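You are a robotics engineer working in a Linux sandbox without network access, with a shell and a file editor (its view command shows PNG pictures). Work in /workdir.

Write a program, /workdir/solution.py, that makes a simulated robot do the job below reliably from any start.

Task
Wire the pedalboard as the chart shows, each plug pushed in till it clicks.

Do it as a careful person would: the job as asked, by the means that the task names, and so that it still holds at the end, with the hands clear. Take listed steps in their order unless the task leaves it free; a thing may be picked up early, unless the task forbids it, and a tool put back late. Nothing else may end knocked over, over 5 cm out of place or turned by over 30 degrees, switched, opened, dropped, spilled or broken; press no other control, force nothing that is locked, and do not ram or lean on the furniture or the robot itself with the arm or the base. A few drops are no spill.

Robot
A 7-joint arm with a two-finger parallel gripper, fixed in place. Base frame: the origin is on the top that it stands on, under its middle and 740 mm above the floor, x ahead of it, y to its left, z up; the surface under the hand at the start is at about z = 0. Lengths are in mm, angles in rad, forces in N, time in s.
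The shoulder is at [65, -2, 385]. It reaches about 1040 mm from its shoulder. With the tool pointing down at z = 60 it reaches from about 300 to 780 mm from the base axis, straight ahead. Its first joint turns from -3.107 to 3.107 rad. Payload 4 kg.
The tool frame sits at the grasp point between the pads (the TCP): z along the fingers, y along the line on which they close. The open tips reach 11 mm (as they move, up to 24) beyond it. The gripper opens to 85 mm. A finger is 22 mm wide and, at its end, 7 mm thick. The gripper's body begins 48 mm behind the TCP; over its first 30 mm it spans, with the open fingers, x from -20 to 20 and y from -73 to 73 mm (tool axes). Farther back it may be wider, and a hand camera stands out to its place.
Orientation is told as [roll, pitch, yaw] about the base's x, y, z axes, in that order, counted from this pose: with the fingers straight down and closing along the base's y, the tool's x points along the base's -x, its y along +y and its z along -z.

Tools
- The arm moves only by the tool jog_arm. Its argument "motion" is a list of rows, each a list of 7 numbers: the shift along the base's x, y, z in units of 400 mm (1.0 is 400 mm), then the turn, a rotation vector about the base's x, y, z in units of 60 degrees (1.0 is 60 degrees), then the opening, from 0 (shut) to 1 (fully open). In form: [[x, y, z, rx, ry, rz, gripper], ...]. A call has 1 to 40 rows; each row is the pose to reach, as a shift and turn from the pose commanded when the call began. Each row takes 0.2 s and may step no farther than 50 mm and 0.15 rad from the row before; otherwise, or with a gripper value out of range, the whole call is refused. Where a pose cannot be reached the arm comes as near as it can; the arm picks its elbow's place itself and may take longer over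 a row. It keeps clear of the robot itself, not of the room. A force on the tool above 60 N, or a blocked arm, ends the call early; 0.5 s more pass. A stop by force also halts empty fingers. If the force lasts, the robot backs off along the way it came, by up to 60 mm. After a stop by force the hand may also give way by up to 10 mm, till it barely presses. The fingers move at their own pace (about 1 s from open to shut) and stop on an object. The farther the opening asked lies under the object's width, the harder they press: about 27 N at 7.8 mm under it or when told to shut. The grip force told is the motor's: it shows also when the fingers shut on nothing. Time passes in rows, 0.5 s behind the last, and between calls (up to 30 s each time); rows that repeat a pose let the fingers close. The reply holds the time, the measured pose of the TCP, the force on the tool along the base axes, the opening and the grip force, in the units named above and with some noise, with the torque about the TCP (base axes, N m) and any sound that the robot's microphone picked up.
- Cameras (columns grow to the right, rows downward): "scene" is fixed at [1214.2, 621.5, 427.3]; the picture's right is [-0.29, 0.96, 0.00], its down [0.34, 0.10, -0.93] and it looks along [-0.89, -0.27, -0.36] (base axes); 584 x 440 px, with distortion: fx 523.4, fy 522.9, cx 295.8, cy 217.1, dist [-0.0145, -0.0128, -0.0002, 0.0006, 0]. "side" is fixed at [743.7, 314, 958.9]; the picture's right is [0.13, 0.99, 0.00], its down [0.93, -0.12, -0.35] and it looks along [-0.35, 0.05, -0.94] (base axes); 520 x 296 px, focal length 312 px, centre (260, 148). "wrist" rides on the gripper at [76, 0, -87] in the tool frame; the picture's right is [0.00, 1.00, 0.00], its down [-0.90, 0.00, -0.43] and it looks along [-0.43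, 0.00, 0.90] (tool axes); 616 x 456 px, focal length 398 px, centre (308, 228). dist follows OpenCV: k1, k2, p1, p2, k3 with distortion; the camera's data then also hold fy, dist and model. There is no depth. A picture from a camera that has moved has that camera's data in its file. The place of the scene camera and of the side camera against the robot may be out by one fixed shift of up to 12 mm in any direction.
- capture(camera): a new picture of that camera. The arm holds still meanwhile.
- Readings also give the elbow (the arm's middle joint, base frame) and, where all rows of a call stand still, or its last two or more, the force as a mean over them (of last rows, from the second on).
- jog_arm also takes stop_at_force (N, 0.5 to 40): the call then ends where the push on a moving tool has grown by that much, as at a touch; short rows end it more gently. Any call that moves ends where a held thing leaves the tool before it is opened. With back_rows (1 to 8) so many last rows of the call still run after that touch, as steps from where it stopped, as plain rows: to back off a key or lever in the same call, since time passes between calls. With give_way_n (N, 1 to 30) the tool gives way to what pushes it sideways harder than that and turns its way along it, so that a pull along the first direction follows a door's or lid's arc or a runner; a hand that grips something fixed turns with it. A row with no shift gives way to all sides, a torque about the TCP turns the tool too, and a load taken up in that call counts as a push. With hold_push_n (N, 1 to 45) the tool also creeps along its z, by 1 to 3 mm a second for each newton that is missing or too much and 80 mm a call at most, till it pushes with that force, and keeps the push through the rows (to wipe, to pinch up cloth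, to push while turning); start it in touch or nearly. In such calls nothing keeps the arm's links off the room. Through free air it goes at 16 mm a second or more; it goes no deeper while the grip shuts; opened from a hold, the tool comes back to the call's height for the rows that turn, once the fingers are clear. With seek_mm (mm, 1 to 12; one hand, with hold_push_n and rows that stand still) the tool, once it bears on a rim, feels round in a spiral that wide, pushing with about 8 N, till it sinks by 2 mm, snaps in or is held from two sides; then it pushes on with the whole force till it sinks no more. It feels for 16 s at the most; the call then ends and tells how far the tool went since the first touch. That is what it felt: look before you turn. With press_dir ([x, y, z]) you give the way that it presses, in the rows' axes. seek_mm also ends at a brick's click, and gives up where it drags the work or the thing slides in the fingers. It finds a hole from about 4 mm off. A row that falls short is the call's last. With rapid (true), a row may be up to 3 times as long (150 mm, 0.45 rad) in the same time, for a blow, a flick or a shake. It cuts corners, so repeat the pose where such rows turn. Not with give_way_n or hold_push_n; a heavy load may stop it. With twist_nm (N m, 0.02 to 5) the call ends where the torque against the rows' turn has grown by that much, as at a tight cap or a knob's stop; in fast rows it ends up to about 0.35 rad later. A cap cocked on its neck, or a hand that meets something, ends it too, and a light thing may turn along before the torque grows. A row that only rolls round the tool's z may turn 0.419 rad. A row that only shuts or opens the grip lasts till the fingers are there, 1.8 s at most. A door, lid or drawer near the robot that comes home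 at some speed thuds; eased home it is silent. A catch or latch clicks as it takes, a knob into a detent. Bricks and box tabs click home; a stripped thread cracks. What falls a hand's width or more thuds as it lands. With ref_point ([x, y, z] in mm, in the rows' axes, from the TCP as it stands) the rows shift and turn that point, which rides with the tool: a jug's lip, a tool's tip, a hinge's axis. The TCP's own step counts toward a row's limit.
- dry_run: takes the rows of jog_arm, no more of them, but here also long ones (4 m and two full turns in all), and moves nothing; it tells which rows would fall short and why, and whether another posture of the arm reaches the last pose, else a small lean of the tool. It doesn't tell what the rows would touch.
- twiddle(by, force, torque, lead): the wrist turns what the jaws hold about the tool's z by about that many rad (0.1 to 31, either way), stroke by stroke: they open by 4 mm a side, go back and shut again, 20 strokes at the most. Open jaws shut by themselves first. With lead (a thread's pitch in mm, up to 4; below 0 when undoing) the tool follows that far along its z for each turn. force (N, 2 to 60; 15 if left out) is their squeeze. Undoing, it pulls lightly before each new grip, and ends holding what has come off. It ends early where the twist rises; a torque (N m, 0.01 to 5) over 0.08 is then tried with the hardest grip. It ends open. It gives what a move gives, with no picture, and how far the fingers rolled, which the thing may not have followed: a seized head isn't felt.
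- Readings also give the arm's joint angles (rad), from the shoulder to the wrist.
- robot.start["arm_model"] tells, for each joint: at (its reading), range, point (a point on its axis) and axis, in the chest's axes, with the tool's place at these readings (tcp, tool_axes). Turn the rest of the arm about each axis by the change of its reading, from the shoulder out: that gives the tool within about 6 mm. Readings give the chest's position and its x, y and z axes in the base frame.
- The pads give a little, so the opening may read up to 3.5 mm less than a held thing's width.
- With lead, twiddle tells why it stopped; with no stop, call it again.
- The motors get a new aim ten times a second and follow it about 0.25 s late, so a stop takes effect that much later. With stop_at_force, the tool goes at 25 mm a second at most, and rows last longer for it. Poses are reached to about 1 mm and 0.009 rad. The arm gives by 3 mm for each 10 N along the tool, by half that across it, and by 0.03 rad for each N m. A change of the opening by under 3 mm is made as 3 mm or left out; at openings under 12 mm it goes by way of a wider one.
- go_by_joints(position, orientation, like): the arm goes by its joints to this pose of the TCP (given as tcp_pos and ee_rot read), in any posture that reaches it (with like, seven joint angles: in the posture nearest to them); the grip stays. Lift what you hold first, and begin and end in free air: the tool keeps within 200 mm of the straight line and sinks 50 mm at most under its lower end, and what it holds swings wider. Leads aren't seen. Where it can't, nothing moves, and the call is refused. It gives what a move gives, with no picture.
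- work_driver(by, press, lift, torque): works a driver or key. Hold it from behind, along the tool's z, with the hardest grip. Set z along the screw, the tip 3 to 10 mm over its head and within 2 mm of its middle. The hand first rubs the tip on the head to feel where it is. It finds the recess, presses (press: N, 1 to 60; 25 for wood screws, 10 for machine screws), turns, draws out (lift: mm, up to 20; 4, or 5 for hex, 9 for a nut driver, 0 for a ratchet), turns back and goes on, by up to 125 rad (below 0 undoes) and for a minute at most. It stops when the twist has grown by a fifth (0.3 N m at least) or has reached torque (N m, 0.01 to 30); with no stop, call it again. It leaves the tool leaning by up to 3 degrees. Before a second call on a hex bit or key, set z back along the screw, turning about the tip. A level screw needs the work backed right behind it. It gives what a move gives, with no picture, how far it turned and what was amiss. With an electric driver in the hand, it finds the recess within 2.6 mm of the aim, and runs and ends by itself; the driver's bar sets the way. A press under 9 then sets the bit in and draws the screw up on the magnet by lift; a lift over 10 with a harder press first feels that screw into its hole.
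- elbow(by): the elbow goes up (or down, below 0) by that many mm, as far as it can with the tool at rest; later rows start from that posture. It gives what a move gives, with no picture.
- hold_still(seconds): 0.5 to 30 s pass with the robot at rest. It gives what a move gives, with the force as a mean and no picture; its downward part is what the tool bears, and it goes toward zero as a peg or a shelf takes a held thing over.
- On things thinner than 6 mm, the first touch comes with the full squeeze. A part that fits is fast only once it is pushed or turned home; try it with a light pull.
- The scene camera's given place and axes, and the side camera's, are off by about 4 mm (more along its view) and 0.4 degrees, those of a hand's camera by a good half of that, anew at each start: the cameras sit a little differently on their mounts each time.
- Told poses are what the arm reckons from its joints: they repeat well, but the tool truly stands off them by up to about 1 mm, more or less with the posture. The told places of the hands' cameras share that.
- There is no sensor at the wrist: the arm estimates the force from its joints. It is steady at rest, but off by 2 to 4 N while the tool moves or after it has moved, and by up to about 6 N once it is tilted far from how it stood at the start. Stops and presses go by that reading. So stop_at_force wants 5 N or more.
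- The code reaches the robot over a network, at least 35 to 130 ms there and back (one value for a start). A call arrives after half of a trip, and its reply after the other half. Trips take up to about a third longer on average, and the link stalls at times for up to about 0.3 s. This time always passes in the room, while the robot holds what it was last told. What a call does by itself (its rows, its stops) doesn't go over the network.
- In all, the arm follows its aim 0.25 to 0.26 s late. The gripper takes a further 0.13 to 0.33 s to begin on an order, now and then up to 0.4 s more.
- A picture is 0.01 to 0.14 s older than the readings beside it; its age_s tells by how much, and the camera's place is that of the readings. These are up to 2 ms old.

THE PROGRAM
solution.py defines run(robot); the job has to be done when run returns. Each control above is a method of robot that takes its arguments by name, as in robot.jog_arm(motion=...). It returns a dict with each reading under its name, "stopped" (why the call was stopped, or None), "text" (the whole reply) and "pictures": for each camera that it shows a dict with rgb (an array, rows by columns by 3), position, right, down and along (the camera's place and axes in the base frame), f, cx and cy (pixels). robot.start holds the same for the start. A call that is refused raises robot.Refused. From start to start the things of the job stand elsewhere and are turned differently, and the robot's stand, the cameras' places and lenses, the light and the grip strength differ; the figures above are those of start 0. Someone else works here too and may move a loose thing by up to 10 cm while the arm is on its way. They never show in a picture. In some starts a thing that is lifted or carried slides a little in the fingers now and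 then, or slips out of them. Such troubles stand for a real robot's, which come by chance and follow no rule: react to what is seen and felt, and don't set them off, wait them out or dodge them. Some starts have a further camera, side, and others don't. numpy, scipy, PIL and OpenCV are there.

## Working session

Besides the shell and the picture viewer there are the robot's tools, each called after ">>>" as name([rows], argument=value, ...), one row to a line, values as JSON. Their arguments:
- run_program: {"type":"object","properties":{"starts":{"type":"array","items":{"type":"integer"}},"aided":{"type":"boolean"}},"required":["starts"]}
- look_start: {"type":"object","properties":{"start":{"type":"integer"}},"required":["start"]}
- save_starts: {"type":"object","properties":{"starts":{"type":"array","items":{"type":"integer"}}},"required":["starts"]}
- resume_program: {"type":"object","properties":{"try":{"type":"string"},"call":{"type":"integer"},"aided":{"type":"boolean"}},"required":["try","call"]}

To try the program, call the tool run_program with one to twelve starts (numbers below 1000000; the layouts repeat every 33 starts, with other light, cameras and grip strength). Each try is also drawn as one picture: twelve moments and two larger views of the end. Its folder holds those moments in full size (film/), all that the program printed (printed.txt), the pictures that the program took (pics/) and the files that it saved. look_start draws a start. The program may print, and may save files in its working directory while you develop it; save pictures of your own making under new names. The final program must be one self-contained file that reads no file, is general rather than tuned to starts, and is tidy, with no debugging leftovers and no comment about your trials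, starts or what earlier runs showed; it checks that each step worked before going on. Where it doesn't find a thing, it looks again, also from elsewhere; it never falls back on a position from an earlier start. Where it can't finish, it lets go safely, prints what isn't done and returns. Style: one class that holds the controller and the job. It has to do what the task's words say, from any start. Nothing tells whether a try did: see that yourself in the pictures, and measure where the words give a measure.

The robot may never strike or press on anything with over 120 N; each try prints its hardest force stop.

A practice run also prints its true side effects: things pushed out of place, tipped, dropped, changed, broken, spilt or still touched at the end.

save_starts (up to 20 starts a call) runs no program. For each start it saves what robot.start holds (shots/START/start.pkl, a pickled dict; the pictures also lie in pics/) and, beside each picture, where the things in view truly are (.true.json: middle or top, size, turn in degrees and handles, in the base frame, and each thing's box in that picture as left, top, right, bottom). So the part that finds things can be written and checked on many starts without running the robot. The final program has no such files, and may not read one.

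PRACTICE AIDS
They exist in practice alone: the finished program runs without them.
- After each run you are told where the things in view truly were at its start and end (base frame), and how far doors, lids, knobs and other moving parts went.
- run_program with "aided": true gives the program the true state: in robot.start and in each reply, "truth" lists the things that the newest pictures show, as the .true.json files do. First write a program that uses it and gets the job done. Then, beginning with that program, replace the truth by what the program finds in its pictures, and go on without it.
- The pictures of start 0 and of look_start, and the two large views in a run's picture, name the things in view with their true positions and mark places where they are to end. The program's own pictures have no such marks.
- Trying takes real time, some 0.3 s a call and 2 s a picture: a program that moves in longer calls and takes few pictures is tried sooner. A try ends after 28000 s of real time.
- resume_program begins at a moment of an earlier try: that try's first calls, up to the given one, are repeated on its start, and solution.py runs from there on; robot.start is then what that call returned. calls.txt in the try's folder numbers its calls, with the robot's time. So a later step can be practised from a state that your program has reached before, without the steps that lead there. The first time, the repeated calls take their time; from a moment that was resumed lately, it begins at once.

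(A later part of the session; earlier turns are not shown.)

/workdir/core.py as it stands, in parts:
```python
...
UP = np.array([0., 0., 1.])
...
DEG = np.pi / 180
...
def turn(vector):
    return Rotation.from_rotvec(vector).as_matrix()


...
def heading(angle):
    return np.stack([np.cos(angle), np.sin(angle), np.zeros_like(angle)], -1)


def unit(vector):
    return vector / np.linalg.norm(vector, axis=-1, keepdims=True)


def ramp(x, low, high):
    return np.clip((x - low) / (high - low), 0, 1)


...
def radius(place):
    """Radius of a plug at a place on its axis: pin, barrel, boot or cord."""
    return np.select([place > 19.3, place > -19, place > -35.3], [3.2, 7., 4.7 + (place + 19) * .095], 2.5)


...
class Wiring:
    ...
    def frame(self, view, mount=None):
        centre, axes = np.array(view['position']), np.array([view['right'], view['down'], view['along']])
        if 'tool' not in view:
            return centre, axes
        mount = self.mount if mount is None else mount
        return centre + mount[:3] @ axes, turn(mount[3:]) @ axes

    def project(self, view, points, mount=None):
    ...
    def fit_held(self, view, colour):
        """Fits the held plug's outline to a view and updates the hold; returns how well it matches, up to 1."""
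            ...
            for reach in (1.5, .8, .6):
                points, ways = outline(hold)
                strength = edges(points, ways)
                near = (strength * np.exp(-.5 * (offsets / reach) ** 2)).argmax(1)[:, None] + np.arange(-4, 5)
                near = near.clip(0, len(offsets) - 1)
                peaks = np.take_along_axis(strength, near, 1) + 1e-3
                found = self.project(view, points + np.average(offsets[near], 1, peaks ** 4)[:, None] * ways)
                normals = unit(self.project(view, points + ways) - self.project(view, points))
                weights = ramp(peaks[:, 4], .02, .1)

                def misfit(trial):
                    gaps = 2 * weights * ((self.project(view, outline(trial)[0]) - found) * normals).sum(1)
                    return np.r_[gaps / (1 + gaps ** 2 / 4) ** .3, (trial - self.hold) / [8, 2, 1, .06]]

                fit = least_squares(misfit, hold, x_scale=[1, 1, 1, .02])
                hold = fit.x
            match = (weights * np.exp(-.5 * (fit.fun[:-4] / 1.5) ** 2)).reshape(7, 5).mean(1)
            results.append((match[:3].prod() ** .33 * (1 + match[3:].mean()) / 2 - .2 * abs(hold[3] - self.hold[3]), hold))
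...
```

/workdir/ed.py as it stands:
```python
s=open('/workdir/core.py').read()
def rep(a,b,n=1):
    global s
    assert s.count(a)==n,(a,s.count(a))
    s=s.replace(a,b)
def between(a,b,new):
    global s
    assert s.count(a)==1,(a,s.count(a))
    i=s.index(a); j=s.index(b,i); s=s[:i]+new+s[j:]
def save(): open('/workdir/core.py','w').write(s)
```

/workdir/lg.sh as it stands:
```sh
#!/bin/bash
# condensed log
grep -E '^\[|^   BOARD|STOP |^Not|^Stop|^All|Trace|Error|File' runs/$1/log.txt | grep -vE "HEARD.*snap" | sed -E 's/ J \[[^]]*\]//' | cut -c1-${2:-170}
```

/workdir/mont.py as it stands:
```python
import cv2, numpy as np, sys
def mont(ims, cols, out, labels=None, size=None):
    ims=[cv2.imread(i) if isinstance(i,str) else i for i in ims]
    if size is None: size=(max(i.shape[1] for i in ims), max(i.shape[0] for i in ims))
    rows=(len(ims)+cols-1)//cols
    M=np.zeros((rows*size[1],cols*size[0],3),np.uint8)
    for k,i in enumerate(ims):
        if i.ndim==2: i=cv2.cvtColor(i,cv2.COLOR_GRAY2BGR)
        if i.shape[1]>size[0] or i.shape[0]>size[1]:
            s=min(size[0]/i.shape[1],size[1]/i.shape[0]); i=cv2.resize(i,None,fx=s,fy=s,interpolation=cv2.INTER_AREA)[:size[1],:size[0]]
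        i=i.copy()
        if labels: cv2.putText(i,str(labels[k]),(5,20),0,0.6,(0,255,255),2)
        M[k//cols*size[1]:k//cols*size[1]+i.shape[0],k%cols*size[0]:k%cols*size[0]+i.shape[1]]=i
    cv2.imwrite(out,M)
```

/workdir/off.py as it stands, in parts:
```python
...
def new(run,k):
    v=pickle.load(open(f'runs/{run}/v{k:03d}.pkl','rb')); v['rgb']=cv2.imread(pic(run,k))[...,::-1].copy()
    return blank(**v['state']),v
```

```bash
cd /workdir && ls runs/018_start5 | grep -v pkl; cat runs/018_start5/printed.txt | head; ./an.sh '018_*' 30
```

```text
calls.txt
film
film.png
log.txt
pics
printed.txt
solution.py
10 clicked
== 018_start1
 [34] LAY [-257. -105.]
 [62] LAY [-212. -120.]
y1 [95] HELD 0.68 [-4.6 0.7 21.8 9.4] moved [-1.7 0.7 1.9 -0.6] tiperr [-0.9 1.6 -1.7]
y4 [131] HELD 0.63 [-4.9 0.9 21.1 9.6] moved [-2.6 0.9 1.3 -0.6] tiperr [-1.3 1.4 -0.9]
g7 [304] HELD 0.68 [-4.3 0.4 21.4 9.4] moved [-1.8 0.4 1.3 -1. ] tiperr [-0.3 1.8 -0.7]
r2 [424] HELD 0.70 [-4. 0.6 20.1 15.8] moved [-1. 0.6 -0.3 5.6] tiperr [ 1.4 1.8 -0.5]
r2 [443] END all real 1341
== 018_start11
 [41] LAY [-257. -120.]
 [74] LAY [-212. -90.]
y4 [143] HELD 0.70 [-2.4 0.2 19.9 10.2] moved [ 0.2 0.2 0.3 -0.1] tiperr [-1.4 -0.3 -0.3]
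r2 [456] END all real 1327
== 018_start12
 [37] LAY [-257. -75.]
 [66] LAY [-212. -90.]
y1 [104] HELD 0.70 [-3.4 1.4 21.7 9.3] moved [-1.2 1.4 1.8 -0.8] tiperr [-1.2 1.2 -1.4]
y4 [137] HELD 0.70 [-4. 1.6 20.8 9.8] moved [-1.3 1.6 0.9 -0.5] tiperr [-1. 0.6 -0.2]
r2 [447] END all real 1306
== 018_start13
y1 [41] HELD 0.68 [-3.9 0.8 20.2 9.7] moved [-0.9 0.8 0.5 -0.3] tiperr [-0.4 0.6 -0.4]
y4 [74] HELD 0.64 [-3.5 0.9 19.6 10.2] moved [-0.5 0.9 -0.1 0.2] tiperr [-1.4 -0.4 -0.7]
r2 [374] HELD 0.79 [ 3.2 0.6 16.9 15.4] moved [ 2. 0.6 -2.3 5.1] tiperr [ 0.3 0.7 -0.2]
r2 [391] END all real 1152
== 018_start15
 [35] LAY [-257. -105.]
 [64] LAY [-212. -105.]
g10 jog#198 6 stop=7 at [187.4 -47.7 61.2] F [-2.1 -3.1 -1.5] w 14.0 STOP r6
r2 [431] END all real 1285
== 018_start16
 [38] UNREACHABLE [-255. -111. 26.]
 [38] UNREACHABLE [-255. -96. 26.]
 [38] UNREACHABLE [-256. -81. 26.]
 [38] LAY [-257. -120.]
 [68] LAY [-212. -120.]
r2 [444] HELD 0.78 [ 0.3 -0.2 18. 16.3] moved [ 3.4 -0.2 -2.2 6. ] tiperr [ 1.6 -0.1 0.2]
r2 [461] END all real 1319
== 018_start2
y1 [39] HELD 0.67 [-4.2 1.3 20.8 9.6] moved [-1.2 1.3 0.9 -0.3] tiperr [-1. 2.2 -0.5]
y4 [72] HELD 0.60 [-4.8 1.3 21.5 9.7] moved [-2. 1.3 1.7 -0.9] tiperr [-1.3 2.3 -0.4]
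r2 [381] END all real 1197
== 018_start30
 [32] LAY [-257. -90.]
 [57] LAY [-212. -90.]
y1 [90] HELD 0.57 [-5. 0.6 21.9 8.9] moved [-1.7 0.6 2. -1. ] tiperr [-0.2 1.1 -1.6]
y4 [124] HELD 0.57 [-4.2 0.7 20.4 10.1] moved [-1.3 0.7 0.6 -0.1] tiperr [-1. 0.3 -0.4]
g10 [329] HELD 0.76 [-11.4 0.4 26.6 9.1] moved [-4.3 0.4 2. -1.3] tiperr [ 1.1 0.8 -0.2]
g10 [329] LAY None
r9 [406] HELD 0.68 [-5. 0.4 21.3 8.4] moved [-2.1 0.4 0.8 -1.9] tiperr [-0.6 1. -0.9]
r2 [464] END all real 1394
== 018_start4
 [34] LAY [-212. -120.]
y4 [101] HELD 0.67 [-3.3 -0.4 19.3 10.6] moved [-0.5 -0.4 -0.5 0.3] tiperr [ 0.6 -0.1 -0.7]
r2 [404] HELD 0.73 [ 0.4 -0.6 17.5 17.1] moved [-0.9 -0.6 -1.9 6.9] tiperr [ 2.5 -0.1 -0. ]
r2 [423] END all real 1257
== 018_start5
y1 [42] HELD 0.59 [-3.9 1.5 21.6 9.6] moved [-1.1 1.5 1.3 -0.3] tiperr [-1.7 1.1 -1.2]
y4 [77] HELD 0.60 [-3.5 1. 20.8 10.1] moved [-1.1 1. 0.8 -0.2] tiperr [-0.9 1.2 -0.5]
w5 [177] HELD 0.67 [-2.9 0.8 16.5 8.1] moved [-0.7 0.8 -0.7 -2.3] tiperr [-0.6 -0.5 4.7]
w5 jog#112 6 stop=7 at [-22.4 -54.5 59.6] F [ 0.6 -0.8 -0.1] w 14.0 STOP r5
w5 [182] HELD 0.50 [-4.3 0.9 16.5 3.6] moved [-1.5 0. 0.1 -4.6] tiperr [-1.2 1.6 9.2]
w5 jog#117 6 stop=7 at [-21.9 -52.7 59.5] F [ 0.2 -1.6 0.4] w 14.0 STOP r6
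w5 [187] HELD 0.67 [-3.8 1. 17.1 6. ] moved [0.5 0.1 0.5 2.5] tiperr [-0.3 1.2 5.8]
w5 jog#122 6 stop=7 at [-22.7 -54.2 57.9] F [ 1.1 -0.9 0.5] w 14.0 STOP r6
w5 [193] HELD 0.52 [-5. 1.1 17. 2.9] moved [-1.2 0.1 -0.1 -3.1] tiperr [-0.6 2. 9.1]
w5 jog#127 6 stop=7 at [-21.8 -52.1 63.6] F [-0.4 -0.3 0.6] w 14.0 STOP r6
w5 [199] LAY None
w5 [228] HELD 0.56 [-4.8 1.2 16.8 3.8] moved [-2. 1.2 -1.8 -6.4] tiperr [-1.3 0.7 8.9]
w5 jog#148 6 stop=7 at [-21.7 -53.4 60.9] F [ 0.5 -1.3 -0.2] w 14.0 STOP r6
w5 [233] HELD 0.66 [-2.8 0.9 17. 8.4] moved [ 2. -0.3 0.2 4.5] tiperr [-0. -0.2 3.9]
w5 jog#153 6 stop=7 at [-22. -54.9 60. ] F [-0.6 -1.3 -0.5] w 14.0 STOP r5
w5 [238] HELD 0.60 [-3.6 0.9 17.1 6.2] moved [-0.8 0. 0.1 -2.2] tiperr [-1.1 0.7 6.3]
w5 jog#158 6 stop=7 at [-22.2 -54.2 57.8] F [-0.4 -1.5 0.2] w 14.0 STOP r6
w5 [244] HELD 0.50 [-5.9 0.7 17.1 0.5] moved [-2.2 -0.2 0. -5.7] tiperr [-1. 3. 10.8]
w5 jog#163 6 stop=7 at [-22.3 -51.7 63.2] F [ 0.6 -0.8 0.7] w 14.0 STOP r6
w5 [249] LAY None
w5 jog#165 11 stop=7 at [-21.6 -79.4 29.4] F [ 0.7 -0.4 1.1] w 14.0 STOP r11
w5 [281] HELD 0.70 [-5.2 0.8 17.4 4.8] moved [-2. 0.8 -2.3 -5. ] tiperr [-1.1 0.9 6.7]
w5 jog#186 6 stop=7 at [-21.4 -53.8 60.5] F [-0.2 -0.5 -0.2] w 14.0 STOP r6
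w5 jog#191 6 stop=7 at [-21.5 -54.6 60. ] F [-0.5 0.2 -0.2] w 14.0 STOP r6
w5 [291] HELD 0.52 [-6.7 0.6 17.4 1.9] moved [-2.3 -0.1 0.2 -4.9] tiperr [-1.2 2.3 9.5]
w5 jog#196 6 stop=7 at [-23.3 -53.8 58.8] F [ 0.3 -0.8 0.7] w 14.0 STOP r6
w5 [296] HELD 0.69 [-5.5 0.6 17.3 3.8] moved [ 1.2 -0. -0.1 1.9] tiperr [0.5 2.7 7. ]
w5 jog#201 6 stop=7 at [-22.2 -53.6 63.2] F [-0.1 -1.3 0.2] w 14.0 STOP r6
w5 [302] LAY None
w5 [333] HELD 0.65 [-5. 1.2 17. 4.1] moved [-1.5 1.2 -1.2 -6. ] tiperr [-0.7 1.4 8.2]
== 018_start7
r2 [359] HELD 0.82 [-6.1 -0. 19.5 14.2] moved [ 0.1 -0. -1.6 4.1] tiperr [ 1.1 -0.3 0.8]
r2 [377] END all real 1248
== 018_start9
 [34] LAY [-257. -120.]
 [62] LAY [-212. -105.]
y1 [96] HELD 0.69 [-4.3 -0.6 21.4 9.5] moved [-0.8 -0.6 0.9 -0.4] tiperr [ 1.1 1.1 -1. ]
r2 [416] HELD 0.78 [-2.6 -1.4 17.6 15.5] moved [ 0.3 -1.4 -2.2 5.2] tiperr [2.3 1. 1. ]
r2 [432] END all real 1250
```

```bash
cd /workdir && ./lg.sh 018_start5 200 | sed -n '/STEP white 0 5/,/STEP green 0 7/p' | cut -c1-190 | tail -42; grep -n "LOOK" runs/018_start5/log.txt | sed -n 18,50p | cut -c1-60 | tr '\n' ' '
```

```text
[333] HELD 0.65 [-5.   1.2 17.   4.1] moved [-1.5  1.2 -1.2 -6. ] tiperr [-0.7  1.4  8.2]
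    jog#224 6 stop=7 at [-22.1 -53.5  60.3] err [ 0.4 -9.8 -0.6] 0.2 F [ 0.1 -0.4 -0.4] w 14.0 STOP stopped in row 6: the force on the tool changed by as much as was aske
[338] HELD 0.54 [-3.1  0.9 17.2  9.4] moved [ 1.9 -0.3  0.2  5.3] tiperr [-0.2  0.5  2.9]
    jog#229 6 stop=7 at [-22.4 -54.2  61.2] err [ -0.  -11.    0.9] 0.2 F [0.9 0.5 0.2] w 14.0 STOP stopped in row 5: the force on the tool changed by as much as was aske
[343] HELD 0.59 [-3.8  0.6 16.9  6.8] moved [-0.7 -0.3 -0.3 -2.6] tiperr [-0.5  0.4  5.4]
    jog#234 6 stop=7 at [-22.8 -54.7  57.1] err [ -0.4 -11.9  -0.6] 0.5 F [ 0.6  0.1 -0.3] w 14.0 STOP stopped in row 5: the force on the tool changed by as much as was aske
[348] HELD 0.57 [-4.5  0.8 16.9  5.4] moved [-0.7  0.2  0.  -1.4] tiperr [-0.3  1.3  6.4]
    jog#239 6 stop=7 at [-22.  -54.   62.5] err [  0.3 -10.    0.3] 0.5 F [-0.5 -1.5 -0.4] w 14.0 STOP stopped in row 5: the force on the tool changed by as much as was aske
[354] LAY None
[370] LOCATE white [-21. -74.   8.  94.] err [0.4 0.8 0.6] -1
[370] PLAN (-3, 0, 0) cost 0.0 open 23 lean 10 roll -0 firm
[384] HELD 0.53 [-4.3  1.1 17.   4.2] moved [-1.5  1.1 -1.9 -5.8] tiperr [-1.2  1.3  8. ]
    jog#262 6 stop=7 at [-22.  -52.5  60. ] err [-0.1 -9.5 -0.2] 0.3 F [-0.3 -0.7 -0.5] w 14.0 STOP stopped in row 6: the force on the tool changed by as much as was aske
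[390] HELD 0.64 [-4.   0.9 16.8  4.6] moved [ 0.3 -0.2 -0.3  0.4] tiperr [0.3 1.3 6.7]
    jog#267 6 stop=7 at [-21.8 -52.9  60.5] err [  0.2 -10.1  -0.1] 0.6 F [ 0.5 -0.1 -0.7] w 14.0 STOP stopped in row 6: the force on the tool changed by as much as was aske
[395] HELD 0.51 [-4.1  1.1 16.6  4. ] moved [-0.   0.2 -0.2 -0.7] tiperr [-0.5  1.9  8.3]
    jog#272 6 stop=7 at [-21.8 -52.9  57.5] err [ -0.3 -10.5   0. ] 0.1 F [ 0.5 -1.1  0.4] w 14.0 STOP stopped in row 5: the force on the tool changed by as much as was aske
[400] HELD 0.49 [-2.4  1.3 19.1 10.5] moved [1.7 0.2 2.5 6.6] tiperr [-0.7  0.  -0.1]
    jog#277 6 stop=7 at [-21.3 -54.6  64.9] err [  0.1 -11.2   0.1] 0.2 F [-0.2 -1.1 -0.3] w 14.0 STOP stopped in row 5: the force on the tool changed by as much as was aske
[405] LAY None
[421] LOCATE white [-22. -75.   8.  93.] err [ 0.6 -0.4  1.4] -2
[421] PLAN (-3, 0, 0) cost 0.0 open 23 lean 10 roll 0 firm
[435] HELD 0.64 [-6.9  1.  17.7  2.2] moved [-3.8  1.  -0.9 -8.1] tiperr [-0.7  1.6  9.9]
    jog#300 6 stop=7 at [-21.9 -53.6  61.4] err [-0.  -8.8  0.3] 0.5 F [-0.4 -0.8  0.3] w 14.0 STOP stopped in row 6: the force on the tool changed by as much as was aske
[440] HELD 0.75 [-5.6  0.9 18.2  2.1] moved [ 1.3 -0.1  0.5 -0.2] tiperr [-0.5  1.8  5.6]
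    jog#305 6 stop=7 at [-21.5 -53.9  61. ] err [  0.7 -10.9  -0.9] 0.3 F [-0.6  0.2 -0.1] w 14.0 STOP stopped in row 6: the force on the tool changed by as much as was aske
[445] HELD 0.64 [-3.9  0.7 18.   6.4] moved [ 1.7 -0.2 -0.2  4.3] tiperr [-1.2  0.1  3. ]
    jog#310 6 stop=7 at [-22.5 -55.   59. ] err [ -0.1 -11.4   0.4] 0.3 F [-0.3 -1.  -0.5] w 14.0 STOP stopped in row 6: the force on the tool changed by as much as was aske
[450] HELD 0.68 [-5.4  1.  17.8  0.8] moved [-1.5  0.3 -0.2 -5.5] tiperr [-1.3  0.6  7.3]
    jog#315 6 stop=7 at [-21.9 -52.6  63.7] err [ 0.  -9.8 -0.2] 0.5 F [-0.6 -0.2 -0.1] w 14.0 STOP stopped in row 6: the force on the tool changed by as much as was aske
[456] LAY None
    jog#317 11 stop=7 at [-21.7 -79.5  28.9] err [0.3 0.5 3.3] 0.5 F [-0.6  1.4  1.1] w 14.0 STOP stopped in row 11: the force on the tool changed by as much as was ask
[472] LOCATE white [-22. -76.   9.  94.] err [0.1 0.5 2. ] -2
[472] PLAN (-3, 0, 0) cost 0.0 open 23 lean 10 roll -0 firm
[486] HELD 0.43 [-3.1  1.  19.  11.2] moved [0.3 1.  1.4 1.2] tiperr [-0.8  0.8 -0.8]
[492] PUSH from 10 peak 11 click
[497] STEP white 0 8 real 1459
[503] LOCATE white [ 113. -133.    8.   26.] err [0.3 0.1 0.6] -2
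[503] PLAN (-3, 0, 0) cost 0.0 open 23 lean 10 roll 0 firm
[520] HELD 0.61 [-3.2  1.4 21.3  9.7] moved [-1.1  1.4  1.5 -0.6] tiperr [-6.1  1.  -0.7]
[530] PUSH from 11 peak 14 click
[534] STEP green 0 7 real 1582
115:   LOOK#81 locate  124:   LOOK#89 insert  139:   LOOK#99 overview r(-245,-72,7;60) r(-204,-96,7;60) y( 142:   LOOK#101 locate  151:   LOOK#109 insert  158:   LOOK#114 insert  165:   LOOK#119 insert  172:   LOOK#124 insert  184:   LOOK#133 overview r(-245,-70,7;60) r(-204,-94,7;60) y 187:   LOOK#135 overview r(-246,-71,7;60) r(-204,-95,7;60) y 190:   LOOK#137 locate  199:   LOOK#145 insert  206:   LOOK#150 insert  213:   LOOK#155 insert  220:   LOOK#160 insert  232:   LOOK#169 overview r(-245,-71,7;60) r(-204,-95,7;60) y 235:   LOOK#171 overview r(-245,-71,7;60) r(-204,-95,7;60) y 238:   LOOK#173 overview r(-246,-71,7;60) r(-204,-95,7;60) y 241:   LOOK#175 locate  250:   LOOK#183 insert  257:   LOOK#188 insert  264:   LOOK#193 insert  271:   LOOK#198 insert  283:   LOOK#207 overview r(-246,-70,7;60) r(-205,-94,7;60) y 286:   LOOK#209 overview r(-245,-71,7;60) r(-204,-95,7;60) y 289:   LOOK#211 overview r(-246,-71,7;60) r(-205,-95,7;60) y 292:   LOOK#213 locate  301:   LOOK#221 insert  308:   LOOK#226 insert  315:   LOOK#231 insert  322:   LOOK#236 insert  334:   LOOK#245 overview r(-245,-70,7;60) r(-204,-94,7;60) y 337:   LOOK#247 overview r(-246,-71,7;60) r(-204,-95,7;60) y 
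```

```bash
cd /workdir && cat t10.py t11.py off.py; python t10.py 018_start5:109:white 018_start5:114:white 018_start5:145:white 018_start5:160:white; ls v
```

```text
from off import *
import sys,re
from mont import mont
np.set_printoptions(suppress=True,linewidth=200,precision=1)
ims=[];lab=[]
for a in sys.argv[1:]:
    run,k,_=a.split(":"); s,v=new(run,int(k)); h0=s.hold.copy(); m=s.fit_held(v,a.split(":")[2]); im=cv2.resize(v['rgb'][180:440,230:390,::-1],None,fx=2.5,fy=2.5,interpolation=cv2.INTER_CUBIC)
    p,R=v['tool']
    for hold,col in ((h0,(255,255,0)),(s.hold,(255,0,255))):
        c,ax=p+R@hold[:3],R@[-np.cos(hold[3]),0,np.sin(hold[3])]; ac=unit(np.cross(ax,s.frame(v)[0]-c)); fa=np.cross(ac,ax)
        P=[c+pl*ax+sd*float(radius(np.array(pl)))*ac for pl in (-35,-30,-25,-18,-10,0,10,18,30,40,48) for sd in(-1,1)]+[c+pl*ax+sz*(np.sin(t)*ac+np.cos(t)*fa) for pl,sz in((-35.3,2.5),(-19,4.7),(19.3,6.5),(49,0)) for t in(-.4,0,.4)]
        for x,y in s.project(v,np.array(P)): cv2.circle(im,(int(((x-230+.5)*2.5-.5)*16),int(((y-180+.5)*2.5-.5)*16)),20,col,-1,cv2.LINE_AA,4)
    ims.append(im); lab.append(a[9:]+' %.2f'%m); print(a,h0*[1,1,1,57.3],s.hold*[1,1,1,57.3])
mont(ims,len(ims),'v/a.png',lab)
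from off import *
import sys,re,os,importlib
np.set_printoptions(suppress=True,linewidth=200,precision=1)
cases=[]
for d in sorted(sum([glob.glob('runs/'+a) for a in sys.argv[1:]],[])):
    run=d[5:]; col=None; fresh=True
    if not os.path.exists(d+'/log.txt'): continue
    for l in open(d+'/log.txt'):
        m=re.search(r'STEP (\w+)',l)
        if m: col=m.group(1)
        if 'PLAN' in l: fresh=True
        m=re.search(r'LOOK#(\d+) insert',l)
        if m and fresh: cases.append((run,int(m.group(1)),col)); fresh=False
E=[]
for run,k,col in cases:
    s,v=new(run,k)
    if not v['truth']: continue
    h0=s.hold.copy(); m=s.fit_held(v,col) if Wiring.fit_held.__code__.co_argcount>2 else s.fit_held(v); p,R=v['tool']
    ax=R@[-np.cos(s.hold[3]),0,np.sin(s.hold[3])]; c=p+R@s.hold[:3]+7*ax
    T=[t for t in v['truth'] if 'plug' in t['name']]; t=min(T,key=lambda t:np.linalg.norm(t['centre']-c))
    e=(c-t['centre'])@turn(UP*s.board[2]); up=np.degrees(np.arcsin(ax[2])); tt=t['tilt']-90
    et=up-np.sign(up)*abs(tt)
    E.append([*e,et,m,up,tt,run,k,col,s.hold[2]-h0[2]])
A=np.array([e[:5] for e in E],float); runs=np.array([e[7] for e in E])
for r in set(runs): A[runs==r,:3]-=np.median(A[runs==r,:3],0)
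print(len(A),'rms',A[:,:4].std(0),'match min',np.sort(A[:,4])[:8].round(2)*100)
for a,e in zip(A,E):
    if abs(a[2])>1.8 or abs(a[3])>2.5 or abs(a[1])>2 or a[4]<.6 or abs(e[6])>4: print(e[7][4:],e[8],e[9],a[:4],'m %.2f up %.1f true %d dz %.1f'%(a[4],e[5],e[6],e[10]))
import pickle,glob,cv2,numpy as np,types
import core
from core import *
def blank(**k):
    s=Wiring.__new__(Wiring); s.__dict__.update(mount=np.zeros(6),board=None,pedals=None,tint=None,lying={},plugged={},clicked=set(),hold=None,shoulder=np.array([60,0,385.])); s.__dict__.update(k); return s
def old(f):
    v=pickle.load(open(f,'rb')); s=blank(board=v['board'],mount=v['mount']); p,R=v['tool']
    v['clear_rows']=int(s.project(v,p+R@[11,0,np.interp(v['width'],[20,85],[24.3,12])])[1])-3
    return s,v
def pic(run,k):
    ks=sorted(int(f[-7:-4]) for f in glob.glob(f'runs/{run}/v[0-9][0-9][0-9].pkl')); ps=sorted(glob.glob(f'runs/{run}/pics/*_wrist.png'),key=lambda f:int(f.split('/')[-1].split('_')[0]))
    return ps[len(ps)-len(ks)+ks.index(k)]
def looks(run): return sorted(int(f[-7:-4]) for f in glob.glob(f'runs/{run}/v[0-9][0-9][0-9].pkl'))
def new(run,k):
    v=pickle.load(open(f'runs/{run}/v{k:03d}.pkl','rb')); v['rgb']=cv2.imread(pic(run,k))[...,::-1].copy()
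    return blank(**v['state']),v
018_start5:109:white [-2.2 -0.  17.2 10.4] [-2.9  0.8 16.5  8.1]
018_start5:114:white [-2.9  0.8 16.5  8.1] [-4.3  0.9 16.5  3.6]
018_start5:145:white [-2.8 -0.  18.6 10.2] [-4.8  1.2 16.8  3.8]
018_start5:160:white [-3.6  0.9 17.1  6.2] [-5.9  0.7 17.1  0.5]
a.png
b.png
scene0.png
scene1.png
scene2.png
scene3.png
wrist0.png
wrist1.png
wrist2.png
wrist3.png
```

View /workdir/v/a.png

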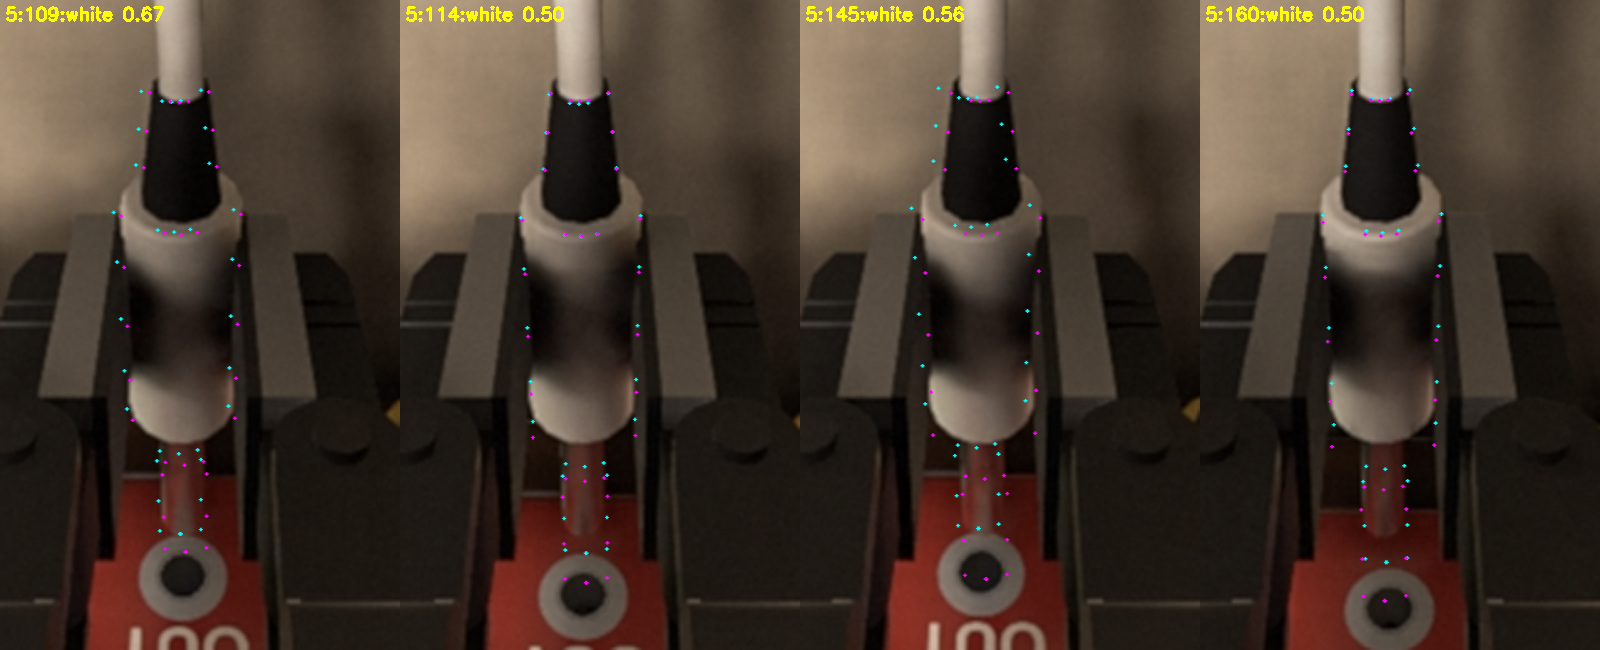

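```bash
cd /workdir && grep -n "LOOK.*insert" runs/018_start5/log.txt | tr '\n' ' ' | sed 's/ *insert *//g' | cut -c1-900; cat > t13.py <<'E'
from off import *
import sys,re
from mont import mont
np.set_printoptions(suppress=True,linewidth=200,precision=1)
ims=[];lab=[]
for a in sys.argv[1:]:
    run,k,c=a.split(":"); s,v=new(run,int(k)); h0=s.hold.copy(); m=s.fit_held(v,c); im=cv2.resize(v['rgb'][180:440,230:390,::-1],None,fx=2.5,fy=2.5,interpolation=cv2.INTER_CUBIC)
    im=(255*(im/255)**.6).astype(np.uint8)
    p,R=v['tool']
    ax=R@[-np.cos(s.hold[3]),0,np.sin(s.hold[3])]; c0=p+R@s.hold[:3]+7*ax
    T=[t for t in v['truth'] if 'plug' in t['name']]; t=min(T,key=lambda t:np.linalg.norm(t['centre']-c0)); print(t)
    tl=(t['tilt']-90)*DEG; d=heading(np.array((t['yaw']+90)*DEG)); sg=np.sign(d@heading(s.board[2]+np.pi/2)) or 1; d=d*sg*np.cos(tl)+UP*np.sin(tl)
    dt=d@R; ht=np.r_[(t['centre']-7*d-p)@R,np.arctan2(dt[2],-dt[0])]
    for hold,col in ((ht,(0,255,0)),(s.hold,(255,0,255))):
        c,ax=p+R@hold[:3],R@[-np.cos(hold[3]),0,np.sin(hold[3])]; ac=unit(np.cross(ax,s.frame(v)[0]-c)); fa=np.cross(ac,ax)
        P=[c+pl*ax+sd*float(radius(np.array(pl)))*ac for pl in (-35,-30,-25,-18,-10,0,10,18,30,40,48) for sd in(-1,1)]+[c+pl*ax+sz*(np.sin(t)*ac+np.cos(t)*fa) for pl,sz in((-35.3,2.5),(-19,4.7),(19.3,6.5),(49,0)) for t in(-.4,0,.4)]
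        for x,y in s.project(v,np.array(P)): cv2.circle(im,(int(((x-230+.5)*2.5-.5)*16),int(((y-180+.5)*2.5-.5)*16)),20,col,-1,cv2.LINE_AA,4)
    ims.append(im); lab.append(a[9:]+' %.2f'%m); print(a,h0*[1,1,1,57.3],s.hold*[1,1,1,57.3],'true',ht*[1,1,1,57.3],s.mount)
mont(ims,len(ims),'v/a.png',lab)
E
python t13.py 018_start5:109:white 018_start5:145:white 018_start5:334:white 018_start5:357:white 2>&1 | tail
```

```text
38:   LOOK#2669:   LOOK#4896:   LOOK#68124:   LOOK#89151:   LOOK#109158:   LOOK#114165:   LOOK#119172:   LOOK#124199:   LOOK#145206:   LOOK#150213:   LOOK#155220:   LOOK#160250:   LOOK#183257:   LOOK#188264:   LOOK#193271:   LOOK#198301:   LOOK#221308:   LOOK#226315:   LOOK#231322:   LOOK#236352:   LOOK#259359:   LOOK#264366:   LOOK#269373:   LOOK#274403:   LOOK#297410:   LOOK#302417:   LOOK#307424:   LOOK#312454:   LOOK#335483:   LOOK#356512:   LOOK#378540:   LOOK#399571:   LOOK#422602:   LOOK#445
{'name': 'white patch plug', 'centre': [322.0, 468.0, 43.0], 'size': [14.0, 14.0, 84.0], 'yaw': -134.0, 'tilt': 91, 'foot_top_z': [34.0, 52.0]}
018_start5:145:white [-2.8 -0.  18.6 10.2] [-4.8  1.2 16.8  3.8] true [-3.   0.1 19.9 10.3] [ 3.2 -0.5  1.3  0.   0.  -0. ]
Traceback (most recent call last):
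  File "/workdir/t13.py", line 7, in <module>
    run,k,c=a.split(":"); s,v=new(run,int(k)); h0=s.hold.copy(); m=s.fit_held(v,c); im=cv2.resize(v['rgb'][180:440,230:390,::-1],None,fx=2.5,fy=2.5,interpolation=cv2.INTER_CUBIC)
                              ~~~^^^^^^^^^^^^
  File "/workdir/off.py", line 15, in new
    v=pickle.load(open(f'runs/{run}/v{k:03d}.pkl','rb')); v['rgb']=cv2.imread(pic(run,k))[...,::-1].copy()
                  ~~~~^^^^^^^^^^^^^^^^^^^^^^^^^^^^^^^^^
FileNotFoundError: [Errno 2] No such file or directory: 'runs/018_start5/v334.pkl'
```

```bash
cd /workdir && python t13.py 018_start5:109:white 018_start5:145:white 018_start5:335:white 018_start5:356:white 2>&1 | tail
```

```text
{'name': 'white patch plug', 'centre': [321.0, 469.0, 42.0], 'size': [14.0, 14.0, 84.0], 'yaw': -134.0, 'tilt': 91, 'foot_top_z': [33.0, 51.0]}
018_start5:109:white [-2.2 -0.  17.2 10.4] [-2.9  0.8 16.5  8.1] true [-2.7  0.3 19.3 10.3] [ 3.2 -0.5  1.3  0.   0.  -0. ]
{'name': 'white patch plug', 'centre': [322.0, 468.0, 43.0], 'size': [14.0, 14.0, 84.0], 'yaw': -134.0, 'tilt': 91, 'foot_top_z': [34.0, 52.0]}
018_start5:145:white [-2.8 -0.  18.6 10.2] [-4.8  1.2 16.8  3.8] true [-3.   0.1 19.9 10.3] [ 3.2 -0.5  1.3  0.   0.  -0. ]
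{'name': 'white patch plug', 'centre': [323.0, 467.0, 42.0], 'size': [14.0, 14.0, 84.0], 'yaw': -134.0, 'tilt': 91, 'foot_top_z': [33.0, 51.0]}
018_start5:335:white [-3.4 -0.  17.7 10. ] [-3.1  1.  19.  11.2] true [-2.2  0.3 19.2  9.9] [ 3.2 -0.5  1.3  0.   0.  -0. ]
{'name': 'white patch plug', 'centre': [411.0, 561.0, 44.0], 'size': [14.0, 14.0, 84.0], 'yaw': -140.0, 'tilt': 91, 'foot_top_z': [35.0, 53.0]}
018_start5:356:white [-2.2 -0.  19.8 10.3] [-3.2  1.4 21.3  9.7] true [-2.7  0.3 20.1 10.2] [ 3.2 -0.5  1.3  0.   0.  -0. ]
```

View /workdir/v/a.png

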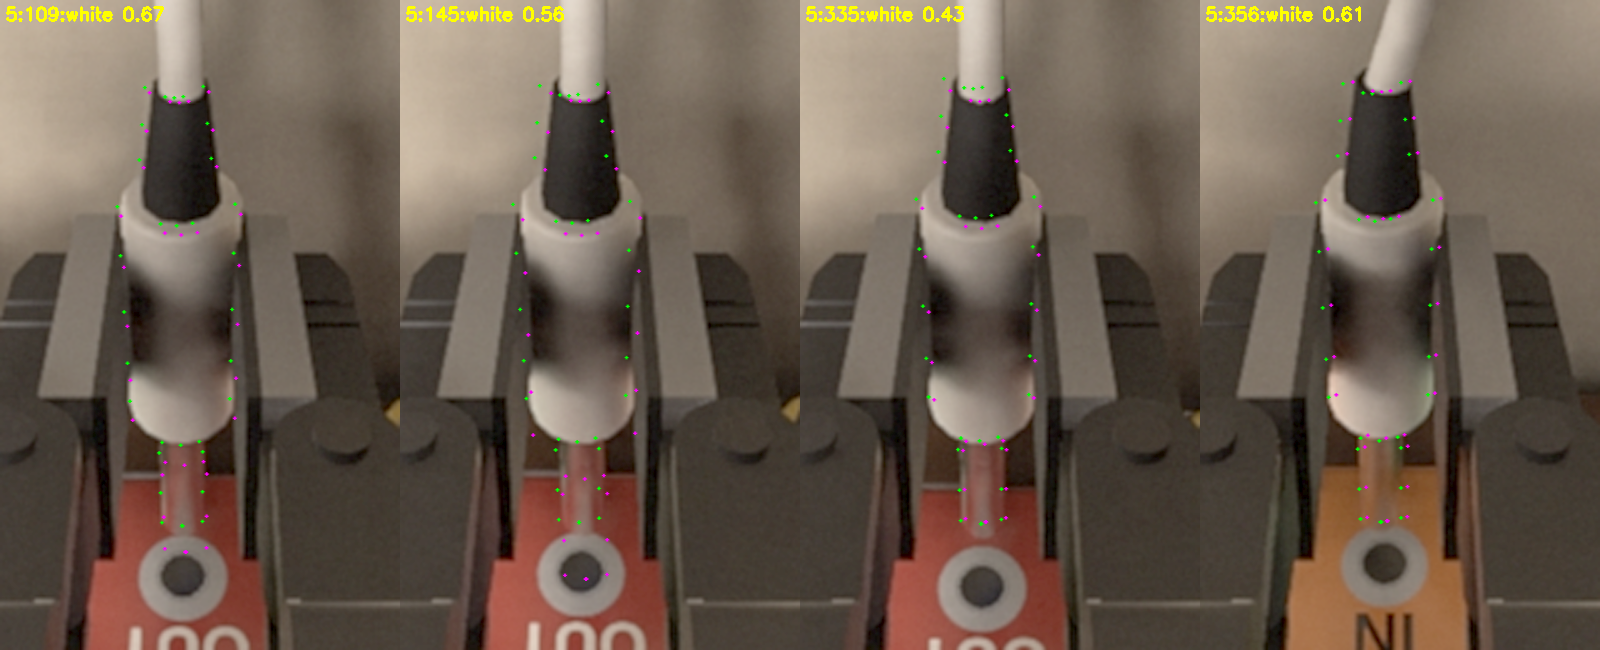

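```bash
cd /workdir && nproc && cat > t11.py <<'E'
from off import *
import sys,re,os,importlib
from multiprocessing import Pool
cv2.setNumThreads(1)
np.set_printoptions(suppress=True,linewidth=200,precision=1)
cases=[]
for d in sorted(sum([glob.glob('runs/'+a) for a in sys.argv[1:]],[])):
    run=d[5:]; col=None; fresh=True
    if not os.path.exists(d+'/log.txt'): continue
    for l in open(d+'/log.txt'):
        m=re.search(r'STEP (\w+)',l)
        if m: col=m.group(1)
        if 'PLAN' in l: fresh=True
        m=re.search(r'LOOK#(\d+) insert',l)
        if m and fresh: cases.append((run,int(m.group(1)),col)); fresh=False
def one(c):
    run,k,col=c
    s,v=new(run,k)
    if not v['truth']: return None
    h0=s.hold.copy(); m=s.fit_held(v,col); p,R=v['tool']
    ax=R@[-np.cos(s.hold[3]),0,np.sin(s.hold[3])]; c=p+R@s.hold[:3]+7*ax
    T=[t for t in v['truth'] if 'plug' in t['name']]; t=min(T,key=lambda t:np.linalg.norm(t['centre']-c))
    e=(c-t['centre'])@turn(UP*s.board[2]); up=np.degrees(np.arcsin(ax[2])); tt=t['tilt']-90
    sg=np.sign(heading(np.array((t['yaw']+90)*DEG))@heading(s.board[2]+np.pi/2)); 
    et=up-np.sign(up)*abs(tt)
    return [*e,et,m,up,tt,run,k,col,s.hold[2]-h0[2],np.degrees(s.hold[3]-h0[3])]
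E=[e for e in Pool(6).map(one,cases) if e]
A=np.array([e[:5] for e in E],float); runs=np.array([e[7] for e in E])
for r in set(runs): A[runs==r,:3]-=np.median(A[runs==r,:3],0)
tip=A[:,2]+42*A[:,3]*DEG
print(len(A),'rms',A[:,:4].std(0)*10,'tip',tip.std().round(2),np.sort(abs(tip))[-8:],'match min',np.sort(A[:,4])[:8].round(2)*100, 'median',np.median(A[:,4]).round(2))
for a,e,t in zip(A,E,tip):
    if abs(t)>2 or abs(a[1])>2 or a[4]<.4: print(e[7][4:],e[8],e[9],a[:4],'m %.2f up %.1f true %d dz %.1f dt %.1f'%(a[4],e[5],e[6],e[10],e[11]))
print('tilt changes',np.sort([e[11] for e in E])[np.r_[0:10,-25:0]])
E
time OMP_NUM_THREADS=1 python t11.py '013_*' '016_*' '018_*'
```

```text
2
278 rms [3.3 7.  8.7 9.8] tip 1.37 [ 1.9  2.1  5.2  7.1  8.5  8.7  9.4 10.4] match min [43. 51. 53. 53. 55. 55. 56. 56.] median 0.8
start20 163 white [-0.1 -2.2  1.8 -1.1] m 0.76 up 1.9 true 3 dz 2.8 dt -0.9
start11 162 white [-0.2 -1.6  1.5  0.8] m 0.90 up -0.2 true 1 dz 0.1 dt 0.8
start5 109 white [ 0.5 -1.5  3.6  2.2] m 0.67 up 3.2 true 1 dz -0.7 dt -2.3
start5 145 white [-0.1 -0.   4.6  6.5] m 0.56 up 7.5 true 1 dz -1.8 dt -6.4
start5 183 white [-0.2 -0.   3.8  4.5] m 0.70 up 5.5 true 1 dz -2.3 dt -5.0
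start5 221 white [0.3 0.6 4.3 6. ] m 0.65 up 7.0 true 1 dz -1.2 dt -6.0
start5 259 white [-0.1  0.5  4.4  5.5] m 0.53 up 6.5 true 1 dz -1.9 dt -5.8
start5 297 white [0.5 1.  4.5 8.1] m 0.64 up 9.1 true 1 dz -0.9 dt -8.1
tilt changes [-8.1 -6.4 -6.  -5.8 -5.  -3.5 -3.5 -3.4 -3.1 -3.   1.   1.   1.   1.   1.1  1.1  1.2  1.2  1.3  1.6  1.7  2.   4.1  4.2  4.5  5.1  5.2  5.6  6.   6.1  6.8  6.9  7.4  8.7  9.3]
real	0m50.974s
user	1m38.481s
sys	0m0.976s
```

```bash
cd /workdir && python - <<'E'
from ed import *
rep("""                weights = ramp(peaks[:, 4], .02, .1)
""","""                weights = ramp(peaks[:, 4], .02, .1) * np.where(is_rim[:, 0], ramp(peaks[:, 4] / (strength.max(1) + 1e-3), 0, .5), 1)
""")
save()
E
time OMP_NUM_THREADS=1 python t11.py '013_*' '016_*' '018_*'
```

```text
278 rms [3.3 7.  6.3 5.4] tip 0.64 [1.5 1.5 1.6 1.6 1.7 1.8 1.9 2.1] match min [43. 47. 50. 50. 50. 50. 51. 52.] median 0.79
start20 163 white [-0.1 -2.2  1.8 -1.1] m 0.76 up 1.9 true 3 dz 2.8 dt -0.9
start11 162 white [-0.2 -1.6  1.5  0.8] m 0.90 up -0.2 true 1 dz 0.0 dt 0.8
tilt changes [-3.5 -3.4 -3.1 -3.1 -3.  -2.6 -2.3 -2.2 -2.2 -1.9  1.   1.   1.1  1.1  1.1  1.1  1.2  1.2  1.3  1.6  1.7  2.   4.2  4.2  4.5  5.1  5.2  5.2  6.   6.1  6.8  6.9  7.4  8.8  9.5]
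real	0m44.503s
user	1m26.323s
sys	0m0.860s
```

```bash
cd /workdir && cp core.py /tmp/c.py; for sg in "8, 2, 1.6, .06" "8, 2, 2.5, .05"; do sed "s/\[8, 2, 1, .06\]/[$sg]/" /tmp/c.py > core.py; echo $sg; OMP_NUM_THREADS=1 python t11.py '013_*' '016_*' '018_*' | head -8; done; cp /tmp/c.py core.py
```

```text
8, 2, 1.6, .06
278 rms [3.3 7.4 6.7 6.1] tip 0.68 [1.6 1.7 1.7 1.7 1.7 2.  2.1 2.4] match min [44. 50. 50. 51. 51. 51. 51. 53.] median 0.79
start1 211 green [ 0.1 -1.7  2.3  0.1] m 0.78 up 1.1 true 1 dz 0.5 dt -0.3
start1 256 red [ 0.3 -0.4  0.9  1.6] m 0.70 up -4.4 true -6 dz -0.7 dt 5.3
start4 42 yellow [ 0.8  2.2 -2.3  0.9] m 0.73 up 1.9 true 1 dz 2.0 dt -1.1
tilt changes [-3.6 -3.2 -3.2 -3.1 -3.1 -2.9 -2.3 -2.3 -2.1 -2.   0.9  1.   1.   1.   1.   1.   1.   1.1  1.3  1.7  1.9  2.   4.5  4.5  4.5  5.3  5.5  5.5  6.2  6.3  7.3  7.3  7.7  9.   9.8]
8, 2, 2.5, .05
278 rms [3.3 7.9 7.  6.5] tip 0.7 [1.6 1.7 1.7 1.7 1.8 1.9 1.9 2.5] match min [45. 49. 51. 52. 52. 52. 53. 54.] median 0.8
start1 211 green [ 0.2 -2.2  2.4  0.1] m 0.78 up 1.1 true 1 dz 0.6 dt -0.3
start4 42 yellow [ 0.8  2.5 -2.5  1. ] m 0.74 up 2.0 true 1 dz 2.2 dt -1.3
tilt changes [-3.6 -3.1 -3.  -3.  -3.  -3.  -2.3 -2.2 -2.2 -2.1  0.9  0.9  1.   1.   1.   1.   1.1  1.2  1.2  1.8  2.   2.1  4.5  4.5  4.7  5.5  5.6  5.6  6.3  6.3  7.3  7.5  7.7  9.2 10. ]
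```

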